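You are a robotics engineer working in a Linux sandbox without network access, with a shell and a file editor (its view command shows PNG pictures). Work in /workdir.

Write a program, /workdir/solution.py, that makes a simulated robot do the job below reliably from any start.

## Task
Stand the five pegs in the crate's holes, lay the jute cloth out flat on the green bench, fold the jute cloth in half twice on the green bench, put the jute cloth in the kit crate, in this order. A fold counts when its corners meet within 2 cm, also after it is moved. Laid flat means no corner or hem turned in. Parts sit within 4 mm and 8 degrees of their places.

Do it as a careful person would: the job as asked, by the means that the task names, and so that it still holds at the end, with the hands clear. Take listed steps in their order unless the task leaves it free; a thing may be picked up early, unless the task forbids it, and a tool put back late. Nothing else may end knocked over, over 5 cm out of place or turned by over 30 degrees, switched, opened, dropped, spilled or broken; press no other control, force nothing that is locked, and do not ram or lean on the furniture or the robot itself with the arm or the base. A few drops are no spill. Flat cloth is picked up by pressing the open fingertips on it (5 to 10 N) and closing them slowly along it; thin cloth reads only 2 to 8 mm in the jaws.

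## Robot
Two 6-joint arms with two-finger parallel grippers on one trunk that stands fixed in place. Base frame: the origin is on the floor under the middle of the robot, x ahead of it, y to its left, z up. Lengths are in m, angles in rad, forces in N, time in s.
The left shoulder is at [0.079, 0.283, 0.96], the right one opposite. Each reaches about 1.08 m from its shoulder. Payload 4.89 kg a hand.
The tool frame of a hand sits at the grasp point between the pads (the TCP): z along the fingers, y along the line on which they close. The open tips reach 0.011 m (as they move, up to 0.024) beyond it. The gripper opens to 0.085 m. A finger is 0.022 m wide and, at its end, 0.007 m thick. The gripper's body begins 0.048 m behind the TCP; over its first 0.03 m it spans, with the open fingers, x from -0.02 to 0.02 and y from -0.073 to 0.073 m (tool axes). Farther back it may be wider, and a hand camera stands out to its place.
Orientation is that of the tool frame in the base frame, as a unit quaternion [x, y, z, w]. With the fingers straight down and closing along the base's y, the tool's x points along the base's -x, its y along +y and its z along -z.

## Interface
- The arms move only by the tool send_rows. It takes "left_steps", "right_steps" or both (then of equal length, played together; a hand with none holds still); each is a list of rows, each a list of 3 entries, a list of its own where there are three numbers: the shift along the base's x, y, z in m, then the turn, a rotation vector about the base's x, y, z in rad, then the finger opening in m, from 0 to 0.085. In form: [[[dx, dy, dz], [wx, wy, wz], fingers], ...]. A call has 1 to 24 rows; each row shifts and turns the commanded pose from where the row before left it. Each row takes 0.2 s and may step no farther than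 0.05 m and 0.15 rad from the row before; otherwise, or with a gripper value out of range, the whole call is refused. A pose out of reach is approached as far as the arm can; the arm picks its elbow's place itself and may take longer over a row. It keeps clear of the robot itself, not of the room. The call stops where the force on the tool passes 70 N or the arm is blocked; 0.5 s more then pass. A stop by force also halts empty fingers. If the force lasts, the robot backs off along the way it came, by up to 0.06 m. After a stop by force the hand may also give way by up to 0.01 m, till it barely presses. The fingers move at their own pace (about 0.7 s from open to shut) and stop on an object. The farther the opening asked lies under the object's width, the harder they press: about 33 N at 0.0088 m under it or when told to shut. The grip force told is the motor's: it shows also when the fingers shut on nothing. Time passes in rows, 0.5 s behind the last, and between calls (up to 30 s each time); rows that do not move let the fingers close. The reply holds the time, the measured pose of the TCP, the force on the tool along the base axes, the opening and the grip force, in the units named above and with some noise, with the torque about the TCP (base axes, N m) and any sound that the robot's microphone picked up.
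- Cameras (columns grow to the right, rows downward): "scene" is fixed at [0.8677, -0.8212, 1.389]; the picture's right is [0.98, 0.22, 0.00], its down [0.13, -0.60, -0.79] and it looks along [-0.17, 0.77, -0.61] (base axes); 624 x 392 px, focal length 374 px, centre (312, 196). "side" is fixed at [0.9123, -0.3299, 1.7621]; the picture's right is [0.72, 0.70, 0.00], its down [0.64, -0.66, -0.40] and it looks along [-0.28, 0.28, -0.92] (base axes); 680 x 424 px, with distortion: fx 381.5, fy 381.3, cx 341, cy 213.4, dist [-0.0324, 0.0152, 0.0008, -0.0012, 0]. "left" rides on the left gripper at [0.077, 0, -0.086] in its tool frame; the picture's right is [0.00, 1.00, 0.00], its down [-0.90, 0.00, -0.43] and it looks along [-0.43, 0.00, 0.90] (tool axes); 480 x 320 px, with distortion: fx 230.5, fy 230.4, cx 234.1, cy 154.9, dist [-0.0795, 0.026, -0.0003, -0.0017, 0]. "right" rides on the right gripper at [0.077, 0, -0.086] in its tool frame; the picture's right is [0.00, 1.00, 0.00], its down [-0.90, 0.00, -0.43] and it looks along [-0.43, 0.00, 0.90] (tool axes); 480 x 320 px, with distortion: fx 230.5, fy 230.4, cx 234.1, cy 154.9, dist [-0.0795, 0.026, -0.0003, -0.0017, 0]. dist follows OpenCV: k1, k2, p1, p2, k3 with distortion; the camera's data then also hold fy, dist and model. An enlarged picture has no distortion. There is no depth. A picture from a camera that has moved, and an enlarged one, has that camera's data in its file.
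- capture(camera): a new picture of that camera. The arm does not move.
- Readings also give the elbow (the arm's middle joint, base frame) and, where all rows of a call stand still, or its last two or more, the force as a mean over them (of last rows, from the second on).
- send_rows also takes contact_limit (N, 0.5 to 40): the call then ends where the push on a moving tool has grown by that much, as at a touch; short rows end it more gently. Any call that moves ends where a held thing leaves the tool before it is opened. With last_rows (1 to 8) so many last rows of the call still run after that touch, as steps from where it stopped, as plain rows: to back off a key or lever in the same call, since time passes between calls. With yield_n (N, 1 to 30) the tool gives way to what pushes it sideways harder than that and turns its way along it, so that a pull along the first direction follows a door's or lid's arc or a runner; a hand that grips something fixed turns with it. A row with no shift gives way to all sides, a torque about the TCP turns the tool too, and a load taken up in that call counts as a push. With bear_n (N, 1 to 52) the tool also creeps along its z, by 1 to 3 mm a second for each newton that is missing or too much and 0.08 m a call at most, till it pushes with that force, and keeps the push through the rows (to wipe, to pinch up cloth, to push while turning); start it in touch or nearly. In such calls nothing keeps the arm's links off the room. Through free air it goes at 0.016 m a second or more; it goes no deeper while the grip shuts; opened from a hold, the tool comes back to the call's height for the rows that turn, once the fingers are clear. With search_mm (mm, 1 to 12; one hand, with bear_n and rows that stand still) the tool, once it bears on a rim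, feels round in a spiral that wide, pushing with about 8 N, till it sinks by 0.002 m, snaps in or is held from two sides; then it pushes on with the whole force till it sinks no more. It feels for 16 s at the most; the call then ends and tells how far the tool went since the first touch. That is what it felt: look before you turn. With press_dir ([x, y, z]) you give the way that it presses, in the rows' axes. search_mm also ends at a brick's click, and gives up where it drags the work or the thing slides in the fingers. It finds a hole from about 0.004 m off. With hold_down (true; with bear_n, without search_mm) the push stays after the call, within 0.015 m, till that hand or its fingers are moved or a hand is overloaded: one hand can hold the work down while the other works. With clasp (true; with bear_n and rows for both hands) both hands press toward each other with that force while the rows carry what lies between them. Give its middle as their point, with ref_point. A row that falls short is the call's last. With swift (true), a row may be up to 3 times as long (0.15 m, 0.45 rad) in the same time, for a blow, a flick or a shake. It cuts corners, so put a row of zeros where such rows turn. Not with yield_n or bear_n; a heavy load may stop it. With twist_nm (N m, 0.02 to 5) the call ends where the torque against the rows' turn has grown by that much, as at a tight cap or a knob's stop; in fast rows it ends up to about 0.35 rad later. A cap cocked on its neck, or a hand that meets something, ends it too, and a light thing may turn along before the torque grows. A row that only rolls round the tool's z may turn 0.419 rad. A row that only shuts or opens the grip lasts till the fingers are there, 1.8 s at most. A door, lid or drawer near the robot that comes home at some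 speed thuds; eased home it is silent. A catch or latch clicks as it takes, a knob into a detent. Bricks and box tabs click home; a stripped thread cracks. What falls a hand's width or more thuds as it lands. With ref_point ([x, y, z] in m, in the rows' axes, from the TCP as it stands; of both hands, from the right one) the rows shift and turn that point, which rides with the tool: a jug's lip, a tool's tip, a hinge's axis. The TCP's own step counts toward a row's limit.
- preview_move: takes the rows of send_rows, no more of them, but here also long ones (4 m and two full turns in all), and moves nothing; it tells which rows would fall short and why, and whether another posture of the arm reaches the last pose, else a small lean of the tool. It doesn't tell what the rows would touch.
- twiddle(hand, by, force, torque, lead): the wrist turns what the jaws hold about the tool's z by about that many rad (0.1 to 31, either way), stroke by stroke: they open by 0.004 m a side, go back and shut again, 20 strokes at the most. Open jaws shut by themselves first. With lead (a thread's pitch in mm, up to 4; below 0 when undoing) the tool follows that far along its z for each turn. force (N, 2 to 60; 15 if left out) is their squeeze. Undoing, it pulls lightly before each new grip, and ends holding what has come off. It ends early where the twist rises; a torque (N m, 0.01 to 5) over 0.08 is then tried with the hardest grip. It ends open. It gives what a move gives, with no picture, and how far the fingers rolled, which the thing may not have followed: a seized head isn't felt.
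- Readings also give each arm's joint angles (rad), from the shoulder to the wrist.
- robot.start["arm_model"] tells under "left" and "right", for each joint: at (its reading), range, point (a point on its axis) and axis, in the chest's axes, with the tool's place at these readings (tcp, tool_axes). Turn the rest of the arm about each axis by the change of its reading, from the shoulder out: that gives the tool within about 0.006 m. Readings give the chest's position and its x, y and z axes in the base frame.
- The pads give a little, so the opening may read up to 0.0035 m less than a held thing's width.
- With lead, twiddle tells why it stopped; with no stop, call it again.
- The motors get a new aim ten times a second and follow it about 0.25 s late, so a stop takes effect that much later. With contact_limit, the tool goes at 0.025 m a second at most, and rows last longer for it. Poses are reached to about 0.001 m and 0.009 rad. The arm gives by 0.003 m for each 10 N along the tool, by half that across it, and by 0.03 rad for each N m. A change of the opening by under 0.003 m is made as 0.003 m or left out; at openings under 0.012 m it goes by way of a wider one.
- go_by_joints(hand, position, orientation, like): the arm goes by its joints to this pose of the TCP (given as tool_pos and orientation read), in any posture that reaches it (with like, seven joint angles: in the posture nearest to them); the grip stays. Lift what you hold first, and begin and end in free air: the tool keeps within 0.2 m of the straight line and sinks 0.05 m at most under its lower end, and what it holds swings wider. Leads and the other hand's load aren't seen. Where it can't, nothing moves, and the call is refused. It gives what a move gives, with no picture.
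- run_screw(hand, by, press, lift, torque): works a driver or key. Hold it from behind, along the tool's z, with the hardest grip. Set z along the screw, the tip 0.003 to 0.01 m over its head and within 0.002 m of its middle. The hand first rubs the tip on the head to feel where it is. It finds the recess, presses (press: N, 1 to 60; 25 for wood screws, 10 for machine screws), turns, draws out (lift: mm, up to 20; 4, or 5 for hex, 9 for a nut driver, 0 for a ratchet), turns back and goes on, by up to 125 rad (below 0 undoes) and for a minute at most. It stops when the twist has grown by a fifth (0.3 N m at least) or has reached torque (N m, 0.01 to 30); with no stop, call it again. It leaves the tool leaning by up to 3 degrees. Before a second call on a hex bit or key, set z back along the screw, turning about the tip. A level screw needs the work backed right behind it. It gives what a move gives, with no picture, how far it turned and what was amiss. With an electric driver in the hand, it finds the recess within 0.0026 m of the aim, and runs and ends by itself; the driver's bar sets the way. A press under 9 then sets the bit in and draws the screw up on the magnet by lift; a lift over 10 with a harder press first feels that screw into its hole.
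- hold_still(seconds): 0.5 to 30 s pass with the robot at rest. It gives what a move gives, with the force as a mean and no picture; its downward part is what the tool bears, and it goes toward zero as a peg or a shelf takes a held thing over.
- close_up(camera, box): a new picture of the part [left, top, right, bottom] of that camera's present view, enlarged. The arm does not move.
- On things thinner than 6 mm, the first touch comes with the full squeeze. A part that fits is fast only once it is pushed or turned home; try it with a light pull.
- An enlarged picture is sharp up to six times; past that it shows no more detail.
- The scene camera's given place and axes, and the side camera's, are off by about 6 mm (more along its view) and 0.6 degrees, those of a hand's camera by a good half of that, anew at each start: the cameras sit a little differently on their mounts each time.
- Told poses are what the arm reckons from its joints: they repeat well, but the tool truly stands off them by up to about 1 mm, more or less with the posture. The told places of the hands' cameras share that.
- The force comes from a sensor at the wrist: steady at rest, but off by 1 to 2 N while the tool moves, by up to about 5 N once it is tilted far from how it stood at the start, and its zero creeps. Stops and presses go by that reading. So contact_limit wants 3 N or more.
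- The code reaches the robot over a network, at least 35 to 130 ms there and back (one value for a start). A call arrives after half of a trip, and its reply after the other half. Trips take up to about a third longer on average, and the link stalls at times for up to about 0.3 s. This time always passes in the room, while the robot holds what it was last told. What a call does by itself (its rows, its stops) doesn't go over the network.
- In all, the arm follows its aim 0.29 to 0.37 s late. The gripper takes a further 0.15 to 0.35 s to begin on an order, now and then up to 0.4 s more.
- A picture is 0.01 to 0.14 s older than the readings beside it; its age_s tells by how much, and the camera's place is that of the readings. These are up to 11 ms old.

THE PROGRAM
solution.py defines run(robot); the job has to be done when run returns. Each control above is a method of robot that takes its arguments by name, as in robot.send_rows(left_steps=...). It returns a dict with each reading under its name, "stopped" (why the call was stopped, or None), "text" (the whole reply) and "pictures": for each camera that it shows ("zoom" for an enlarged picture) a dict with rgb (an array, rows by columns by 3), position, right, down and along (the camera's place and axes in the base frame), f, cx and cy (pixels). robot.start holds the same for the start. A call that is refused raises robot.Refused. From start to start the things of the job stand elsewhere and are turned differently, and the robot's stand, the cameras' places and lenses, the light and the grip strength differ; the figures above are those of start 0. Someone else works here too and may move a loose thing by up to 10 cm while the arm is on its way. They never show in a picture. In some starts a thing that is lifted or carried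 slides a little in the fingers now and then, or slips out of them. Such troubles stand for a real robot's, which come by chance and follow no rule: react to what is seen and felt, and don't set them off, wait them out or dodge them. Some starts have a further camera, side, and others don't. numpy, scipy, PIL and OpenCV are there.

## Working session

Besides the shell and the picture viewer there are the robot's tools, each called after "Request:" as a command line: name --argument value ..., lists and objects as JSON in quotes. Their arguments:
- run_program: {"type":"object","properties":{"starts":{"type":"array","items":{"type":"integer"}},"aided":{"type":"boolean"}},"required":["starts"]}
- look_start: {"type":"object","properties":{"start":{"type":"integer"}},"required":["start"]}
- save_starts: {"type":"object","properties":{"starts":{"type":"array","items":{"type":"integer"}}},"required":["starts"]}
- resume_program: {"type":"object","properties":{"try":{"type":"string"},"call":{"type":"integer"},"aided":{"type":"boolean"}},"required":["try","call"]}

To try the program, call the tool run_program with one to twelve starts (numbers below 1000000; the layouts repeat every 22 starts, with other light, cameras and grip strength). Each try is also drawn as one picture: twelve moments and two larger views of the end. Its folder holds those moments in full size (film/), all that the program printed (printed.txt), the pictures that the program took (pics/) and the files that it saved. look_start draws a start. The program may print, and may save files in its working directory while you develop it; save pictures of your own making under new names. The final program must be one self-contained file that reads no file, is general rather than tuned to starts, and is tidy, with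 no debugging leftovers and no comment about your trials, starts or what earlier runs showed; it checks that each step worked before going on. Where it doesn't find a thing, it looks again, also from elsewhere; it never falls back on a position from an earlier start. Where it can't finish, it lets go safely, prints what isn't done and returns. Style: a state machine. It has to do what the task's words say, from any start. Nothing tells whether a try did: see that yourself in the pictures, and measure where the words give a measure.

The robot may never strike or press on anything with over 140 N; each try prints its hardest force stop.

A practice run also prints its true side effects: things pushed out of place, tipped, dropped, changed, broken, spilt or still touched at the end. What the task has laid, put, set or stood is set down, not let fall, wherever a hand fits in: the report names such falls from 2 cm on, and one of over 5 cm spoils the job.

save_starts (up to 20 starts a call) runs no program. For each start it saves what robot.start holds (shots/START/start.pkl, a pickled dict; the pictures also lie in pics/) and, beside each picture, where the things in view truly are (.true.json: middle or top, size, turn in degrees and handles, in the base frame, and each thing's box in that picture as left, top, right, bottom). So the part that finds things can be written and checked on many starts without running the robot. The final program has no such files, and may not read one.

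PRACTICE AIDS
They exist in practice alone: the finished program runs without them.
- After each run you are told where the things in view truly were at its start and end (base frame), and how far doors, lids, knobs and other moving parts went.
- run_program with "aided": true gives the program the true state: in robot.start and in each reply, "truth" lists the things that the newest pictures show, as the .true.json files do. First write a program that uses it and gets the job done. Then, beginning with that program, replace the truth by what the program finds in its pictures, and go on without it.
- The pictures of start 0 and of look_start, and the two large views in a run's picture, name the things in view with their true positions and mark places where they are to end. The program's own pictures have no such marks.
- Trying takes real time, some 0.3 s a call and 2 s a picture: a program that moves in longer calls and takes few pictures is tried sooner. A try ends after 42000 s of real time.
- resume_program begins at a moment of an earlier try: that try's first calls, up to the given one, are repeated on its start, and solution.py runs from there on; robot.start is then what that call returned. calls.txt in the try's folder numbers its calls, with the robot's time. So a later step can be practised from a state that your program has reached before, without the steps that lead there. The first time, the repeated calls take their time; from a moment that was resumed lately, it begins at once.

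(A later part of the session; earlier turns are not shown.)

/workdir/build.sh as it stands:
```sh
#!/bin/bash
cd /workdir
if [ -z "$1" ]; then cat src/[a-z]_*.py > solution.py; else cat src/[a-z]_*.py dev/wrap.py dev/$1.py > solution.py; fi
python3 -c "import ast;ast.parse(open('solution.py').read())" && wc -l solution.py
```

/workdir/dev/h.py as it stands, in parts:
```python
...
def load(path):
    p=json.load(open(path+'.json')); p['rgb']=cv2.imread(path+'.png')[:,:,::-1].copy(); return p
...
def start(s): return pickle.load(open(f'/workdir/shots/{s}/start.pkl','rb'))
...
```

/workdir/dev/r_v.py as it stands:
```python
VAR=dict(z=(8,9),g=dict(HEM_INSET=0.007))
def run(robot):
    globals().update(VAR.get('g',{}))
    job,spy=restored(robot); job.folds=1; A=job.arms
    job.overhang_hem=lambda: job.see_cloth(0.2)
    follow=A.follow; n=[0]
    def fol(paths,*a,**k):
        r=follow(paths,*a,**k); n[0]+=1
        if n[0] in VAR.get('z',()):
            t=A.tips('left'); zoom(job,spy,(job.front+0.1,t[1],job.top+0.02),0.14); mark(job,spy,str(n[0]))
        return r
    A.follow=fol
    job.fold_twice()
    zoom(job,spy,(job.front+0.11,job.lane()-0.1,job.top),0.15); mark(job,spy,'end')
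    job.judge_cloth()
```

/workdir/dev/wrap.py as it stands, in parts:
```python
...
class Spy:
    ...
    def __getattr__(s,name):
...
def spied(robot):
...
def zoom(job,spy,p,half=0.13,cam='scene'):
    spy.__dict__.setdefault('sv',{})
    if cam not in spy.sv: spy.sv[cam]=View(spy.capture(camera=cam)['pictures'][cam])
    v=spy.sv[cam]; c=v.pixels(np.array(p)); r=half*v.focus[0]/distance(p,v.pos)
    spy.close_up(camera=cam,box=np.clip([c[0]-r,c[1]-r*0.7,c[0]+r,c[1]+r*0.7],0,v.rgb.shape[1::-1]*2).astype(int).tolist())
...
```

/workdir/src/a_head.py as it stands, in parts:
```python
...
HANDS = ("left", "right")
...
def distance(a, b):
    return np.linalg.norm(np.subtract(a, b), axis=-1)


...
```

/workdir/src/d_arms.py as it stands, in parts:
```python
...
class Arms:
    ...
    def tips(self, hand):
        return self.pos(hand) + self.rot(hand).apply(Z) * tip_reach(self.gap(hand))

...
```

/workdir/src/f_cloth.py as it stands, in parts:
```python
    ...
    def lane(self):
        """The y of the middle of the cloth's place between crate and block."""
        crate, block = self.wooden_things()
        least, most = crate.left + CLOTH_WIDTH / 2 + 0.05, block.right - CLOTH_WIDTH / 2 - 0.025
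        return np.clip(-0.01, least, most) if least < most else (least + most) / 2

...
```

```bash
cd /workdir && cp -r src src_bak_072 && cat dev/r_slip.py; echo ------; cat dev/r_sl.py; echo ------; cat dev/v.sh; echo ------; cat dev/r_f4.py; echo -----; cat dev/r_st.py; echo ----; cat dev/lg.py; echo ----; sed -n 20,45p runs/032_start68/calls.txt
```

```text
def run(robot):
    """lets the pincher go at a part of the way that depends on the start"""
    job,spy=restored(robot); job.folds=1; A=job.arms
    send=spy.__getattr__('send_rows'); st={'done':False}
    def send_rows(**k):
        if job.way_back and not st['done']:
            st['done']=True; h=max(HANDS,key=lambda h:A.tips(h)[0]); n=VAR
            k={a:v[:n] for a,v in k.items()}; r=send(**k)
            z=[[0,0,0],[0,0,0]]; send(**{h+'_steps':[z+[0.03]]*3+[[[0,0,0.02],[0,0,0],0.03]]}); r=send(**{h+'_steps':[z+[0]]*4})
            r['text']+=f' stopped in row {n}'; return r
        return send(**k)
    spy.send_rows=send_rows
    state=job.judge_cloth
    for _ in range(12):
        try: state=state()
        except Setback as e: print(state.__name__,e); state=job.recover()
        if state is None: break
------
def run(robot):
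    job,spy=restored(robot); job.folds=0; A=job.arms
    job.see_cloth()
    send=spy.__getattr__('send_rows')
    def send_rows(**k):
        r=send(**k); print([(np.round(r[h+'_tool_pos'],4).tolist(),r[h+'_ft_force']) for h in HANDS], 'bear_n' in k, len(k.get('right_steps',[])), r['clock']); return r
    spy.send_rows=send_rows
    job.overhang_hem()
------
#!/bin/bash
# v.sh run runner 'dict(...)'
cd /workdir; echo "VAR=$3" > dev/r_v.py; cat dev/$2.py >> dev/r_v.py; python3 dev/mkres.py $1 r_v
------
def run(robot):
    globals().update(VAR.get('g',{}))
    job,spy=restored(robot); job.folds=1; A=job.arms
    job.overhang_hem=lambda: job.see_cloth(0.2)
    follow=A.follow; n=[0]
    def fol(paths,*a,**k):
        r=follow(paths,*a,**k); n[0]+=1
        if n[0] in VAR.get('z',()):
            t=A.tips('left'); zoom(job,spy,(job.front+0.1,t[1],job.top+0.02),0.14); mark(job,spy,str(n[0]))
        return r
    A.follow=fol
    job.fold_twice()
    zoom(job,spy,(job.front+0.11,job.lane()-0.1,job.top),0.15); mark(job,spy,'end')
    job.judge_cloth()
-----
def run(robot):
    globals().update(VAR.get('g',{}))
    job,spy=restored(robot); job.folds=2; A=job.arms
    follow=A.follow
    def z(): zoom(job,spy,job.crate.floor+(-0.07,-0.07,0.02),0.085); mark(job,spy)
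    def fol(paths,*a,**k):
        p=paths.get('right',[])
        low=lambda q: q.pos is not None and job.crate.covers(q.pos,0) and q.pos[2]<job.top+0.11
        if VAR.get('z') and job.empty_crate is not None and len(paths)==1 and any(low(q) for q in p):
            st=np.broadcast_to(a[0],len(p))
            for leg in range(len(p)):
                follow({'right':[p[leg]]},st[leg])
                if A.pos('right')[2]<job.top+0.13: z()
            return
        return follow(paths,*a,**k)
    A.follow=fol
    job.see_cloth(); job.stow(); z(); job.check_crate()
----
import sys,json,numpy as np
np.set_printoptions(precision=1,suppress=True,linewidth=220)
d=sys.argv[1]; tags=sys.argv[2:]
for l in open(f'runs/{d}/log.jsonl'):
    e=json.loads(l); tag=e.get('tag','odd')
    if tags and tag not in tags: continue
    s=f"{e['t']:6.1f} n{e['n']:3d} {tag}"
    if tag=='odd': print(s,[o[:150] for o in e['odd']]); continue
    s+=f" gaps {np.array(e['gaps'])*1000}"
    if tag=='bear': s+=f" f {np.array(e['f']).ravel()} p {np.array(e['p']).ravel()*1000}"
    if 'setback' in e: s+=' SETBACK '+e['setback']
    cr=e.get('crate')
    if 'holes' in e and cr:
        a=np.radians(cr[3]+90); c,sn=np.cos(a),np.sin(a)
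        H=np.array([[cr[0]+c*-0.1435-sn*k*0.048,cr[1]+sn*-0.1435+c*k*0.048] for k in range(-2,3)])
        s+=f" holeerr {((np.array(e['holes'])[:,:2]-H)*1000)[[0,4]].ravel()} free {e.get('free')}"
    if tag=='survey' and 'top' in e: s+=f" top {e['top']} front {e['front']} cams {[ (np.array(v)[:6]*1000).round(1).tolist() for v in e['cams'].values()]}"
    if 'peg' in e:
        P=np.array(e['peg']); T=np.array(e['pegs']); 
        if len(T):
            m=P[0]+(P[1]-P[0])*0.475; k=np.argmin(np.linalg.norm(T[:,:3]-m,axis=1)); s+=f" peg {P.ravel()*1000} miderr {(m-T[k,:3])*1000} tilt {T[k,3]}"
    if cr: s+=f" crate {np.array(cr[:2])*1000} {cr[3]}"
    if 'near' in e:
        s+=f" near {np.array([e['near'][h][:2] for h in ('left','right')]).ravel()*1000} far {np.array([e['far'][h][:2] for h in ('left','right')]).ravel()*1000} lane {e['lane']} area {e['area']}"
    if 'sizes' in e: s+=f" sizes {np.array(e['sizes'])*1000} -> {e['next']}"
    if 'free' in e and tag=='fold_once': s+=f" free {np.array([e['free'][h][:2] for h in ('left','right')]).ravel()*1000}"
    if 'tips' in e: s+=f" {e['name']} tips {np.array(e['tips']).ravel()*1000} f {np.array(e.get('f',0)).ravel()}"
    if tag in('mark','see_cloth','take_overhang','spread','fold_once','fold_twice','fold','turn_cloth','stow','check_crate','pinch_crease','draw_onto_bench') and e['C']: s+=f"\n            C {(np.array(e['C'])*1000).round().astype(int).tolist()} open {e['open']}"
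    print(s)
----
20 14.9 s capture
21 16.7 s send_rows
22 16.7 s capture
23 20.0 s send_rows
24 21.6 s send_rows
25 23.1 s send_rows
26 25.4 s send_rows
27 26.9 s send_rows
28 28.3 s send_rows
29 29.3 s send_rows
30 31.8 s send_rows
31 34.4 s send_rows
32 36.7 s send_rows
33 36.8 s capture
34 38.5 s send_rows
35 38.5 s capture
36 40.8 s send_rows
37 40.8 s capture
38 41.8 s send_rows
39 44.1 s send_rows
40 45.1 s send_rows
41 46.4 s send_rows
42 48.2 s send_rows
43 49.5 s send_rows
44 49.6 s capture
45 51.3 s send_rows
```

View /workdir/runs/072_start74/film.png

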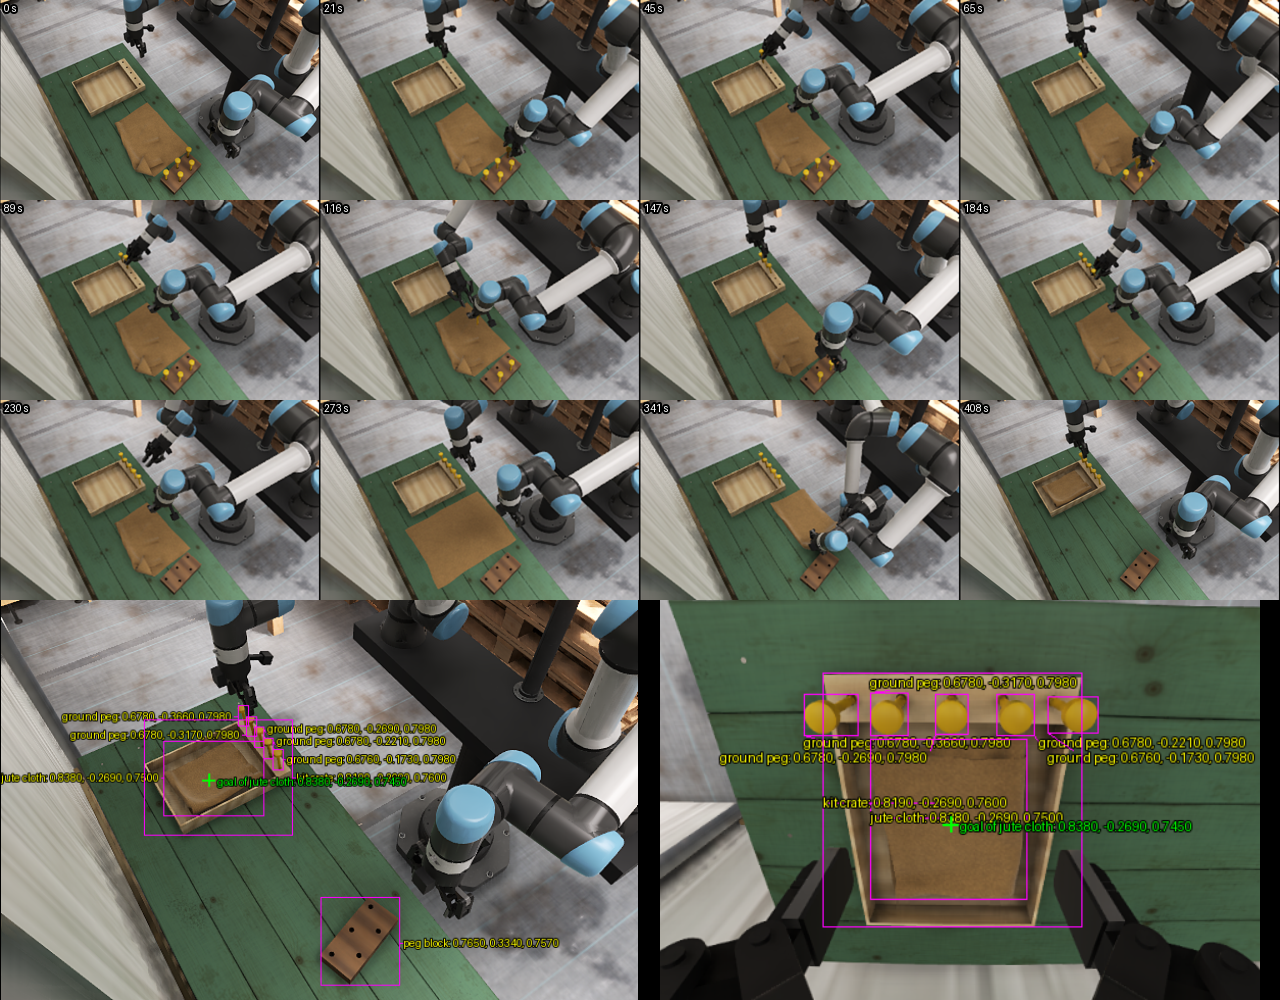

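```bash
cd /workdir && cat dev/mkres.py; echo -----; cat dev/r_l.py dev/r_l2.py dev/r_n.py dev/r_t.py | head -80; python3 dev/lg.py 072_start95 | cut -c1-110 | grep -v '^ *C ' | head -120
```

```text
"""usage: mkres.py run runner  -> solution.py with the job's knowledge from that run's log"""
import sys,json,glob,numpy as np
d,runner=sys.argv[1:3]
E=[json.loads(l) for l in open(f'/workdir/runs/{d}/log.jsonl')]
sv=[e for e in E if e.get('tag')=='survey'][0]
holes=[e for e in E if e.get('tag')=='read_crate' and 'holes' in e][-1]['holes']
drawn=[e['peg'][0] for e in E if e.get('tag')=='take_peg' and 'peg' in e and abs(e['peg'][0][2]-e['peg'][1][2])>0.09]
src=''.join(open(f).read() for f in sorted(glob.glob('/workdir/src/[a-z]_*.py')))+open('/workdir/dev/wrap.py').read()
src+=f'''
def restored(robot):
    import pickle
    robot.start.setdefault('arm_model',{{'left':{{'point':[[0.06,0.42,0]]}},'right':{{'point':[[0.06,-0.42,0]]}}}})
    job,spy=spied(robot); A=job.arms
    job.top,job.front={sv['top']},{sv['front']}; job.crate=Crate(np.array({holes})); job.drawn=[np.array(p) for p in {drawn}]
    A.cameras={{h:(np.array(c[:6]),np.array(c[6:])) for h,c in {sv['cams']}.items()}}
    A.asked={{h:0 if A.gap(h)<0.012 else min(round(A.gap(h)*200)/200,FULL_GAP) for h in HANDS}}; job.done=1
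    log(tag='survey',t=0,n=0,gaps=[0,0],top=job.top,front=job.front,cams={sv['cams']})
    log(tag='read_crate',t=0,n=0,gaps=[0,0],holes=job.crate.holes)
    return job,spy
'''
open('/workdir/solution.py','w').write(src+open(f'/workdir/dev/{runner}.py').read())
-----
def run(robot):
    globals().update(VAR.get('g',{}))
    job,spy=restored(robot); job.stage=1; A=job.arms; A.loaded=set(HANDS); length,width=job.size()
    job.grips=Grips(0,VAR['w'],TURN_SKEW)
    place = np.array([job.front - 0.02 + width / 2, job.crate.left + TURNED_PLACE, job.top])
    def z(): zoom(job,spy,place+(0.12,0,0.06),0.2); mark(job,spy)
    z()
    for y,zz,p in TURNED_WAY[1:]:
        job.move_hem([(place + length * np.array([0, y, zz]), np.pi / 2, -p)],0.02); z()
    A.follow({hand: [Pose(gap=0.02)] for hand in HANDS}); z()
    for zz in (0.03,0.15): job.move_hem([(place + (0, length / 2 + 0.01, zz), np.pi / 2, -0.1)], 0.02); z()
def run(robot):
    globals().update(VAR.get('g',{}))
    job,spy=restored(robot); job.stage=1; A=job.arms; A.loaded=set(HANDS); length,width=job.size()
    job.grips=Grips(0,VAR['w'],TURN_SKEW)
    place = np.array([job.front - 0.02 + width / 2, job.crate.left + TURNED_PLACE, job.top])
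    def z(): zoom(job,spy,place+(0.12,0,0.06),0.2); mark(job,spy)
    job.move_hem([(place + length * np.array([0, y, zz]), np.pi / 2, -p) for y,zz,p in VAR['way']],0.02); z()
    A.follow({hand: [Pose(gap=VAR['gap'])] for hand in HANDS}); z()
    for sh in VAR['off']: A.follow({hand: [Pose(A.pos(hand)+np.array(sh)*(-SIDE[hand],1,1))] for hand in HANDS},0.02); z()
def run(robot):
    globals().update(VAR.get('g',{}))
    job,spy=restored(robot); job.stage=VAR['stage']; A=job.arms
    follow=A.follow; on=[False]
    def fol(paths,*a,**k):
        r=follow(paths,*a,**k)
        if on[0] and A.loaded:
            p=np.mean([A.tips(h) for h in A.loaded],axis=0); zoom(job,spy,at(p,(p[2]+job.top)/2),0.33); mark(job,spy)
        return r
    A.follow=fol
    state=job.judge_cloth
    for _ in range(VAR['n']):
        on[0]=state.__name__ in VAR.get('z','')
        try: state=state()
        except Setback as e:
            print(state.__name__,e); zoom(job,spy,(job.front+0.15,job.lane(),job.top+0.1),0.4)
            if not VAR.get('rec'): return
            state=job.recover()
        if state is None: break
def run(robot):
    job,spy=restored(robot); job.folds=1; A=job.arms
    job.overhang_hem=lambda: job.see_cloth(0.2)
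    hem=job.see_cloth(0.2); p=hem['right']+(0.08,0.08,0.01)
    f=A.follow
    def follow(paths,*a,**k):
        r=f(paths,*a,**k); mark(job,spy)
        if A.tips('right')[2]<0.80 and A.tips('right')[1]<hem['right'][1]+0.05: zoom(job,spy,p,0.17)
        return r
    A.follow=follow
    job.fold_twice(); A.follow=f
    job.see_cloth(); zoom(job,spy,p,0.17)
    c=corner(job.cloth,-X,-Y)
    A.move(right=by_tips(at(c+(-0.06,0.07,0),job.top+0.075),edgewise(1,1.2),FULL_GAP)); A.look('right')
    A.move(right=by_tips(at(c+(-0.06,0.07,0),job.top+0.03),lean(upright(np.pi),X,1.0),FULL_GAP)) if 0 else None
    A.move(right=by_tips(at(c+(-0.02,0.07,0),job.top+0.08),pitched(X,0.8),FULL_GAP)); A.look('right')
  10.6 n 16 survey gaps [85.2 85.2] holeerr [1.2 0.6 0.4 0.6] free None top 0.739368077790303 front 0.58579323
  12.4 n 18 read_crate gaps [85.2 85.2] holeerr [1.3 0.9 0.5 0.9] free [0, 1, 2, 3, 4] crate [ 820. -370.] -90
  15.2 n 22 choose_peg gaps [85.2 85.2] crate [ 820. -370.] -90.0
  21.7 n 26 take_peg gaps [24.  85.2] peg [732.1 230.8 845.4 732.1 230.8 744.4] miderr [-0.9 -2.2 -0.6] tilt 3
  23.2 n 27 draw_peg gaps [24.  85.2] crate [ 820. -370.] -90.0
  35.9 n 34 pass_peg gaps [44.8  8.8] crate [ 820. -370.] -90.0
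  39.2 n 36 see_peg gaps [44.8  8.4] peg [ 677.1 -374.1  904.2  675.8 -374.1  803.1] miderr [ 3.5 -0.1 -0.8] t
  41.0 n 38 see_peg gaps [44.8  8.4] peg [ 679.8 -454.5  892.7  678.8 -454.4  791.7] miderr [ 3.3 -0.5 -1.3] t
  44.7 n 41 see_peg gaps [44.8  8.4] peg [ 678.8 -453.3  880.3  678.  -453.2  779.4] miderr [ 3.4 -0.3 -0.6] t
  52.7 n 45 set_peg gaps [44.8 30. ] crate [ 819. -371.] -90.0
  55.1 n 47 read_crate gaps [44.8 85.2] holeerr [0.8 1.3 0.  1.3] free [1, 2, 3, 4] crate [ 819. -371.] -90.0
  59.9 n 51 choose_peg gaps [84.8 85.2] crate [ 819. -371.] -90.0
  67.2 n 55 take_peg gaps [24.  85.2] peg [799.9 255.8 845.4 799.9 255.8 744.4] miderr [-1.1 -3.2 -0.6] tilt 4
  68.8 n 56 draw_peg gaps [24.  85.2] crate [ 819. -371.] -90.0
  81.3 n 63 pass_peg gaps [44.8  8.8] crate [ 819. -371.] -90.0
  84.7 n 65 see_peg gaps [44.8  8.8] peg [ 675.  -327.9  904.7  674.5 -328.2  803.7] miderr [ 0.8 -0.   0.7] t
  86.4 n 67 see_peg gaps [44.8  8.8] peg [ 677.8 -405.4  892.3  678.7 -405.6  791.4] miderr [ 0.2 -0.5  0.4] t
  90.0 n 70 see_peg gaps [44.8  8.8] peg [ 677.8 -405.9  880.5  679.7 -405.6  779.4] miderr [ 1.7 -0.8 -0.5] t
  98.0 n 74 set_peg gaps [44.8 30.4] crate [ 819. -371.] -90.0
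 100.3 n 76 read_crate gaps [44.8 85.2] holeerr [0.9 1.5 0.1 1.5] free [2, 3, 4] crate [ 819. -371.] -90.0
 105.2 n 80 choose_peg gaps [84.8 85.2] crate [ 819. -371.] -90.0
 111.8 n 84 take_peg gaps [24.  85.2] peg [749.2 288.  845.4 749.2 288.  744.4] miderr [-0.8 -3.  -0.6] tilt 4
 113.2 n 85 draw_peg gaps [24.  85.2] crate [ 819. -371.] -90.0
 125.9 n 92 pass_peg gaps [45.2  8.8] crate [ 819. -371.] -90.0
 129.2 n 94 see_peg gaps [45.2  8.8] peg [ 675.2 -280.4  905.1  675.1 -280.   804. ] miderr [ 0.2 -0.2  0.1] t
 131.0 n 96 see_peg gaps [45.2  8.8] peg [ 678.1 -358.5  891.6  678.  -358.5  790.6] miderr [ 0.1 -0.5  0.6] t
 134.5 n 99 see_peg gaps [45.2  8.8] peg [ 676.5 -357.2  880.4  680.4 -357.5  779.4] miderr [ 2.4 -0.3 -0.6] t
 142.6 n103 set_peg gaps [45.2 30.4] crate [ 818. -371.] -90.0
 144.9 n105 read_crate gaps [45.2 84.8] holeerr [1.6 1.3 0.8 1.3] free [3, 4] crate [ 818. -371.] -90.0
 149.8 n109 choose_peg gaps [85.2 84.8] crate [ 818. -371.] -90.0
 157.0 n113 take_peg gaps [24.  84.8] peg [867.  281.3 845.4 867.  281.3 744.4] miderr [-1.  -2.7 -0.6] tilt 3
 158.5 n114 draw_peg gaps [24.  84.8] crate [ 818. -371.] -90.0
 171.1 n121 pass_peg gaps [45.2  8.8] crate [ 818. -371.] -90.0
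 174.4 n123 see_peg gaps [45.2  8.8] peg [ 675.1 -231.1  905.7  674.4 -231.5  804.7] miderr [ 0.8 -0.3  0.7] t
 176.1 n125 see_peg gaps [45.2  8.8] peg [ 677.7 -309.5  892.3  677.5 -309.1  791.3] miderr [ 0.6 -0.3  0.3] t
 179.5 n128 see_peg gaps [45.2  8.8] peg [ 676.2 -309.3  880.4  679.2 -309.5  779.4] miderr [ 1.6 -0.4 -0.6] t
 187.5 n132 set_peg gaps [45.2 30.4] crate [ 817. -371.] -90.0
 189.8 n134 read_crate gaps [45.2 85.2] holeerr [1.6 1.4 0.8 1.4] free [4] crate [ 817. -371.] -90.0
 194.8 n138 choose_peg gaps [85.2 85.2] crate [ 817. -371.] -90.0
 201.4 n142 take_peg gaps [24.  85.2] peg [815.5 313.5 845.4 815.5 313.5 744.4] miderr [-2.5 -2.5 -0.6] tilt 3
 202.8 n143 draw_peg gaps [24.  85.2] crate [ 817. -371.] -90.0
 215.3 n150 pass_peg gaps [45.2  8.8] crate [ 817. -371.] -90.0
 218.6 n152 see_peg gaps [45.2  8.8] peg [ 672.7 -183.6  905.   672.4 -183.   803.9] miderr [ 0.6 -0.3 -0. ] t
 220.4 n154 see_peg gaps [45.2  8.8] peg [ 676.8 -261.2  892.8  676.5 -261.7  791.8] miderr [ 0.7 -0.4  0.8] t
 223.7 n157 see_peg gaps [45.2  8.8] peg [ 675.8 -262.   880.5  678.2 -261.5  779.4] miderr [ 1.9  0.2 -0.5] t
 231.6 n161 set_peg gaps [45.2 30.4] crate [ 817. -370.] -90.0
 233.9 n163 read_crate gaps [45.2 85.2] holeerr [1.6 0.4 0.8 0.4] free [] crate [ 817. -370.] -90.0
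 233.9 n163 choose_peg gaps [45.2 85.2] crate [ 817. -370.] -90.0
 237.3 n166 see_cloth gaps [85.2 85.2] crate [ 817. -370.] -90.0 near [ 707.6  136.   672.2 -209.2] far [ 947.
 237.3 n166 judge_cloth gaps [85.2 85.2] crate [ 817. -370.] -90.0 sizes [241.7 223.2 347.  338.2  12. ] -> sp
 246.7 n168 bear gaps [0. 0.] f [ 2.3 -0.3  5.8  2.6  0.   6.1] p [ 602.9  137.9  765.6  602.8 -159.   766.1]
 251.2 n172 see_cloth gaps [84.8 84.8] crate [ 817. -370.] -90.0 near [ 567.8  158.   568.8 -186.1] far [ 813.
 258.9 n174 take_overhang gaps [2.  2.4] crate [ 817. -370.] -90.0
 272.7 n179 spread gaps [29.6 29.6] crate [ 817. -370.] -90.0
 276.9 n182 see_cloth gaps [85.2 85.2] crate [ 817. -370.] -90.0 near [ 602.1  160.7  605.3 -196.6] far [1037.
 276.9 n182 judge_cloth gaps [85.2 85.2] crate [ 817. -370.] -90.0 sizes [435.7 438.5 357.4 351.1   4.6] -> fo
 285.7 n184 bear gaps [0. 0.] f [ 1.7 -1.1  6.   2.1  0.1  5.4] p [ 603.   143.9  765.9  602.2 -164.9  766.1]
 290.3 n188 see_cloth gaps [85.2 85.2] crate [ 817. -370.] -90.0 near [ 569.7  165.   569.8 -187.1] far [ 999.
 298.0 n190 take_overhang gaps [2.  1.6] crate [ 817. -370.] -90.0
 312.1 n197 fold_once gaps [14.8 14.8] crate [ 817. -370.] -90.0
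 315.6 n200 see_cloth gaps [85.2 84.8] crate [ 817. -370.] -90.0 near [ 610.8  170.5  610.  -188.9] far [ 826.
 315.6 n200 judge_cloth gaps [85.2 84.8] crate [ 817. -370.] -90.0 sizes [216.1 220.9 359.4 357.    3.9] -> fo
 323.7 n202 bear gaps [0. 0.] f [2.2 0.1 5.8 2.6 0.7 6.2] p [ 603.2  145.6  766.5  603.1 -164.9  766.8]
 328.4 n206 see_cloth gaps [85.2 85.2] crate [ 817. -370.] -90.0 near [ 567.1  167.3  566.6 -188.8] far [ 778.
 337.6 n209 take_overhang gaps [60.   2.8]
 345.9 n213 take_side gaps [2.4 2.4]
 359.4 n218 fold_twice gaps [40.4 14.4] crate [ 817. -370.] -90.0
 363.5 n222 see_cloth gaps [85.2 84.8] crate [ 817. -370.] -90.0 near [ 561.9  -19.7  562.6 -189.7] far [ 786.
 363.5 n222 judge_cloth gaps [85.2 84.8] crate [ 817. -370.] -90.0 sizes [225.4 214.2 170.  177.3   7.1] -> dr
 369.9 n224 bear gaps [85.2 85.2] f [ 0.8  0.2 -0.4 -1.8  0.3  5.3] p [ 664.5  301.4 1019.5  749.  -131.8  754
 371.2 n225 draw_onto_bench gaps [85.2 84.8] crate [ 817. -370.] -90.0
 373.3 n227 see_cloth gaps [85.2 84.8] crate [ 817. -370.] -90.0 near [ 605.3  -18.3  602.  -188.3] far [ 830.
 373.3 n227 judge_cloth gaps [85.2 84.8] crate [ 817. -370.] -90.0 sizes [226.  218.  170.1 178.4   5. ] -> st
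 379.7 n229 bear gaps [85.2 85.6] f [ 1.1  0.2 -0.2  2.3  0.   6.4] p [ 665.7  301.6 1019.8  612.7 -129.   754
 382.7 n232 see_cloth gaps [85.2 84.8] crate [ 817. -370.] -90.0 near [ 564.9  -19.6  563.6 -188.6] far [ 790.
 385.2 n234 read_crate gaps [85.2 84.8] holeerr [1.6 0.4 0.8 0.4] free [] crate [ 817. -370.] -90.0
 394.1 n237 take_overhang gaps [85.2  4.8] crate [ 817. -370.] -90.0
 407.2 n241 stow gaps [85.2 35.2] crate [ 817. -371.] -90.0
 410.5 n243 read_crate gaps [85.2 85.2] holeerr [1.6 1.4 0.8 1.4] free [] crate [ 817. -371.] -90.0
 410.5 n243 check_crate gaps [85.2 85.2] crate [ 817. -371.] -90.0
```

```bash
cd /workdir && python3 dev/lg.py 064_start72 | cut -c1-260 | grep -v '^ *C ' | grep -n -i -B3 -A22 'SETBACK' | head -70; python3 - <<'E'
import pickle
for s in range(22,34):
    d=pickle.load(open(f'/workdir/shots/{s}/start.pkl','rb')); print(s,d['left_tool_pos'],d['right_tool_pos'])
E
```

```text
13-  68.1 n 55 take_peg gaps [23.5 85.3] peg [796.5 257.6 845.1 796.5 257.6 744.1] miderr [-1.5 -2.4 -0.9] tilt 3.0 crate [ 820. -420.] -90.0
14-  69.6 n 56 draw_peg gaps [23.5 85.3] crate [ 820. -420.] -90.0
15-  72.0 n 57 odd ['heard: thud', 'stopped in row 9 (left hand): the held thing left the tool; the commanded pose is now the measured one']
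16:  72.0 n 57 pass_peg gaps [ 0.  34.8] SETBACK the left hand lost its hold crate [ 820. -420.] -90.0
17-  81.1 n 62 recover_peg gaps [85.3 85.3] crate [ 820. -420.] -90.0
18-  82.5 n 64 read_crate gaps [85.3 85.3] holeerr [ 0.2 -0.3  0.8 -0.3] free [1, 2, 3, 4] crate [ 820. -420.] -90.0
19-  85.8 n 68 choose_peg gaps [85.3 85.3] crate [ 820. -420.] -90.0
20-  93.0 n 72 take_peg gaps [23.5 85.3] peg [867.6 267.4 845.1 867.6 267.4 744.1] miderr [-1.4 -2.6 -0.9] tilt 4.0 crate [ 820. -420.] -90.0
21-  94.6 n 73 draw_peg gaps [23.5 85.3] crate [ 820. -420.] -90.0
22- 107.2 n 80 pass_peg gaps [44.7  8.7] crate [ 820. -420.] -90.0
23- 110.5 n 82 see_peg gaps [44.7  8.4] peg [ 676.9 -378.8  903.7  674.3 -378.2  802.6] miderr [-0.3 -0.5  0.7] tilt 1.0 crate [ 820. -420.] -90.0
24- 112.3 n 84 see_peg gaps [44.7  8.4] peg [ 677.3 -455.   892.   677.1 -455.6  791. ] miderr [-0.8 -0.3  1. ] tilt 1.0 crate [ 820. -420.] -90.0
25- 115.7 n 87 see_peg gaps [44.7  8.4] peg [ 677.5 -455.2  880.3  681.8 -454.6  779.1] miderr [ 1.5  0.1 -0.8] tilt 1.0 crate [ 820. -420.] -90.0
26- 123.9 n 91 set_peg gaps [44.7 30.4] crate [ 819. -420.] -90.0
27- 126.2 n 93 read_crate gaps [44.7 85.3] holeerr [ 0.4 -0.8  1.  -0.8] free [2, 3, 4] crate [ 819. -420.] -90.0
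28- 131.1 n 97 choose_peg gaps [84.7 85.3] crate [ 819. -420.] -90.0
29- 138.2 n101 take_peg gaps [23.5 85.3] peg [754.7 299.9 845.1 754.7 299.9 744.1] miderr [-1.3 -2.1 -0.9] tilt 3.0 crate [ 819. -420.] -90.0
30- 139.8 n102 draw_peg gaps [23.5 85.3] crate [ 819. -420.] -90.0
31- 152.6 n109 pass_peg gaps [44.7  8.7] crate [ 819. -420.] -90.0
32- 155.9 n111 see_peg gaps [44.7  8.7] peg [ 675.6 -331.4  904.9  672.8 -331.   803.8] miderr [-1.7  0.8  1.9] tilt 0.0 crate [ 819. -420.] -90.0
33- 157.7 n113 see_peg gaps [44.7  8.7] peg [ 677.4 -407.6  891.   677.5 -407.2  790. ] miderr [-1.6  0.6  2. ] tilt 2.0 crate [ 819. -420.] -90.0
34- 161.1 n116 see_peg gaps [44.7  8.7] peg [ 678.1 -407.4  880.3  682.5 -407.4  779.1] miderr [ 1.2  0.6 -0.8] tilt 1.0 crate [ 819. -420.] -90.0
35- 169.1 n120 set_peg gaps [44.7 29.6] crate [ 819. -420.] -90.0
36- 171.4 n122 read_crate gaps [44.7 85.3] holeerr [-0.1 -0.7  0.5 -0.7] free [3, 4] crate [ 819. -420.] -90.0
37- 176.4 n126 choose_peg gaps [84.7 85.3] crate [ 819. -420.] -90.0
38- 183.7 n130 take_peg gaps [23.2 85.3] peg [825.1 309.5 845.1 825.1 309.5 744.1] miderr [-1.9 -2.5 -0.9] tilt 3.0 crate [ 819. -420.] -90.0
22 [0.5841, 0.3679, 0.9863] [0.6421, -0.2259, 1.0726]
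23 [0.3953, 0.5966, 1.0446] [0.627, -0.3687, 1.0324]
24 [0.6341, 0.296, 1.0464] [0.5451, -0.1294, 1.012]
25 [0.531, 0.3438, 1.0742] [0.6292, -0.2299, 1.0657]
26 [0.6986, 0.3844, 0.9955] [0.6325, -0.2924, 0.9838]
27 [0.3708, 0.643, 1.0108] [0.6662, -0.2702, 1.0439]
28 [0.5774, 0.3292, 0.9854] [0.6152, -0.2597, 1.0124]
29 [0.6615, 0.2833, 1.0819] [0.6764, -0.2973, 0.9996]
30 [0.647, 0.4002, 1.0573] [0.5543, -0.0845, 1.0078]
31 [0.6268, 0.3298, 1.0746] [0.5605, -0.2101, 1.0193]
32 [0.6196, 0.3104, 0.9896] [0.5429, -0.1391, 1.0761]
33 [0.6038, 0.2582, 1.0441] [0.6512, -0.2881, 0.9956]
```

```bash
cd /workdir && cat > dev/r_fault.py <<'E'
def run(robot):
    job,spy=spied(robot); A=job.arms
    key=tuple(np.round(robot.start['left_tool_pos'][:2],2))
    start=min(KEYS,key=lambda s:distance(KEYS[s],robot.start['left_tool_pos']))
    inject(job,spy,list(FAULTS[start]))
    job.run()
def inject(job,spy,faults):
    A=job.arms; cur=[None]; seen=Counter()
    for name in ('pass_peg','set_peg','spread','fold_once','fold_twice','stow','recover_cloth','recover_peg','judge_cloth','choose_peg','lay_again','pick_fallen','check_crate'):
        def wrap(name,f):
            def g(*a,**k):
                cur[0]=name; seen[name]+=1
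                try: return f(*a,**k)
                finally:
                    if name in('recover_cloth','recover_peg','lay_again','check_crate') or name=='fold_twice': zoom(job,spy,(job.front+0.18,job.lane()-0.1,job.top),0.42)
            g.__name__=name; return g
        setattr(job,name,wrap(name,getattr(job,name)))
    send=spy.__getattr__('send_rows')
    def send_rows(**k):
        for f in faults:
            state,visit,hands,pred=f; h=hands.split()[0]
            if cur[0]==state and seen[state]==visit and h+'_steps' in k and h in A.loaded and 'contact_limit' not in k:
                P=A.tips(h)+np.cumsum([r[0] for r in k[h+'_steps']],axis=0)
                hit=[i for i,p in enumerate(P) if pred(p-(job.front,job.lane() if job.drawn else 0,job.top),job,p)]
                if hit:
                    faults.remove(f); n=hit[0]+1
                    send(**{a:v[:n] for a,v in k.items()})
                    z=[[0,0,0],[0,0,0]]
                    send(**{g+'_steps':[z+[0.05]]*6 for g in hands.split()}); r=send(**{g+'_steps':[z+[0]]*6 for g in hands.split()})
                    print('FAULT',state,hands,np.round(P[hit[0]],3),[r[g+'_finger_gap'] for g in HANDS],r['clock'])
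                    r['text']+=f'\nstopped in row {n} ({h} hand): the held thing left the tool'; r['stopped']='the held thing left the tool'
                    return r
        return send(**k)
    spy.send_rows=send_rows
E
python3 - <<'E'
import pickle
K={s:pickle.load(open(f'/workdir/shots/{s}/start.pkl','rb'))['left_tool_pos'] for s in range(0,40)}
open('/workdir/dev/keys.py','w').write('KEYS='+repr({s:list(map(float,v)) for s,v in K.items()})+'\n')
E
cat > dev/f1.py <<'E'
cr=lambda j,p:p[1]-j.crate.left
FAULTS={
22:[('pass_peg',1,'left',lambda q,j,p:cr(j,p)<0.40),('spread',1,'left',lambda q,j,p:q[2]>0.2)],
23:[('pass_peg',3,'left',lambda q,j,p:cr(j,p)<0.27),('spread',1,'right',lambda q,j,p:q[2]>0.42)],
24:[('set_peg',1,'right',lambda q,j,p:cr(j,p)<0.15),('spread',1,'left',lambda q,j,p:q[0]>0.25)],
25:[('set_peg',2,'right',lambda q,j,p:cr(j,p)<0.03),('fold_once',1,'right',lambda q,j,p:q[2]>0.15)],
26:[('set_peg',4,'right',lambda q,j,p:cr(j,p)<0.08),('fold_once',1,'left',lambda q,j,p:q[0]>0.25)],
27:[('set_peg',1,'right',lambda q,j,p:cr(j,p)<-0.1),('fold_twice',1,'left',lambda q,j,p:q[1]<0.05)],
28:[('pass_peg',5,'left',lambda q,j,p:True),('fold_twice',1,'right',lambda q,j,p:q[1]<0.05)],
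29:[('pass_peg',2,'left',lambda q,j,p:True),('fold_twice',1,'left',lambda q,j,p:q[1]<-0.08)],
30:[('set_peg',5,'right',lambda q,j,p:True),('fold_twice',1,'right',lambda q,j,p:q[1]<-0.08)],
31:[('pass_peg',4,'left',lambda q,j,p:cr(j,p)<0.33),('stow',1,'right',lambda q,j,p:q[2]>0.1)],
32:[('set_peg',3,'right',lambda q,j,p:cr(j,p)<0.2),('stow',1,'right',lambda q,j,p:q[2]>0.28)],
33:[('pass_peg',1,'left',lambda q,j,p:cr(j,p)<0.48),('fold_once',1,'left right',lambda q,j,p:q[0]>0.28)],
}
E
cat dev/keys.py dev/f1.py dev/r_fault.py > dev/r_v.py && ./build.sh r_v
```

```text
1294 solution.py
```

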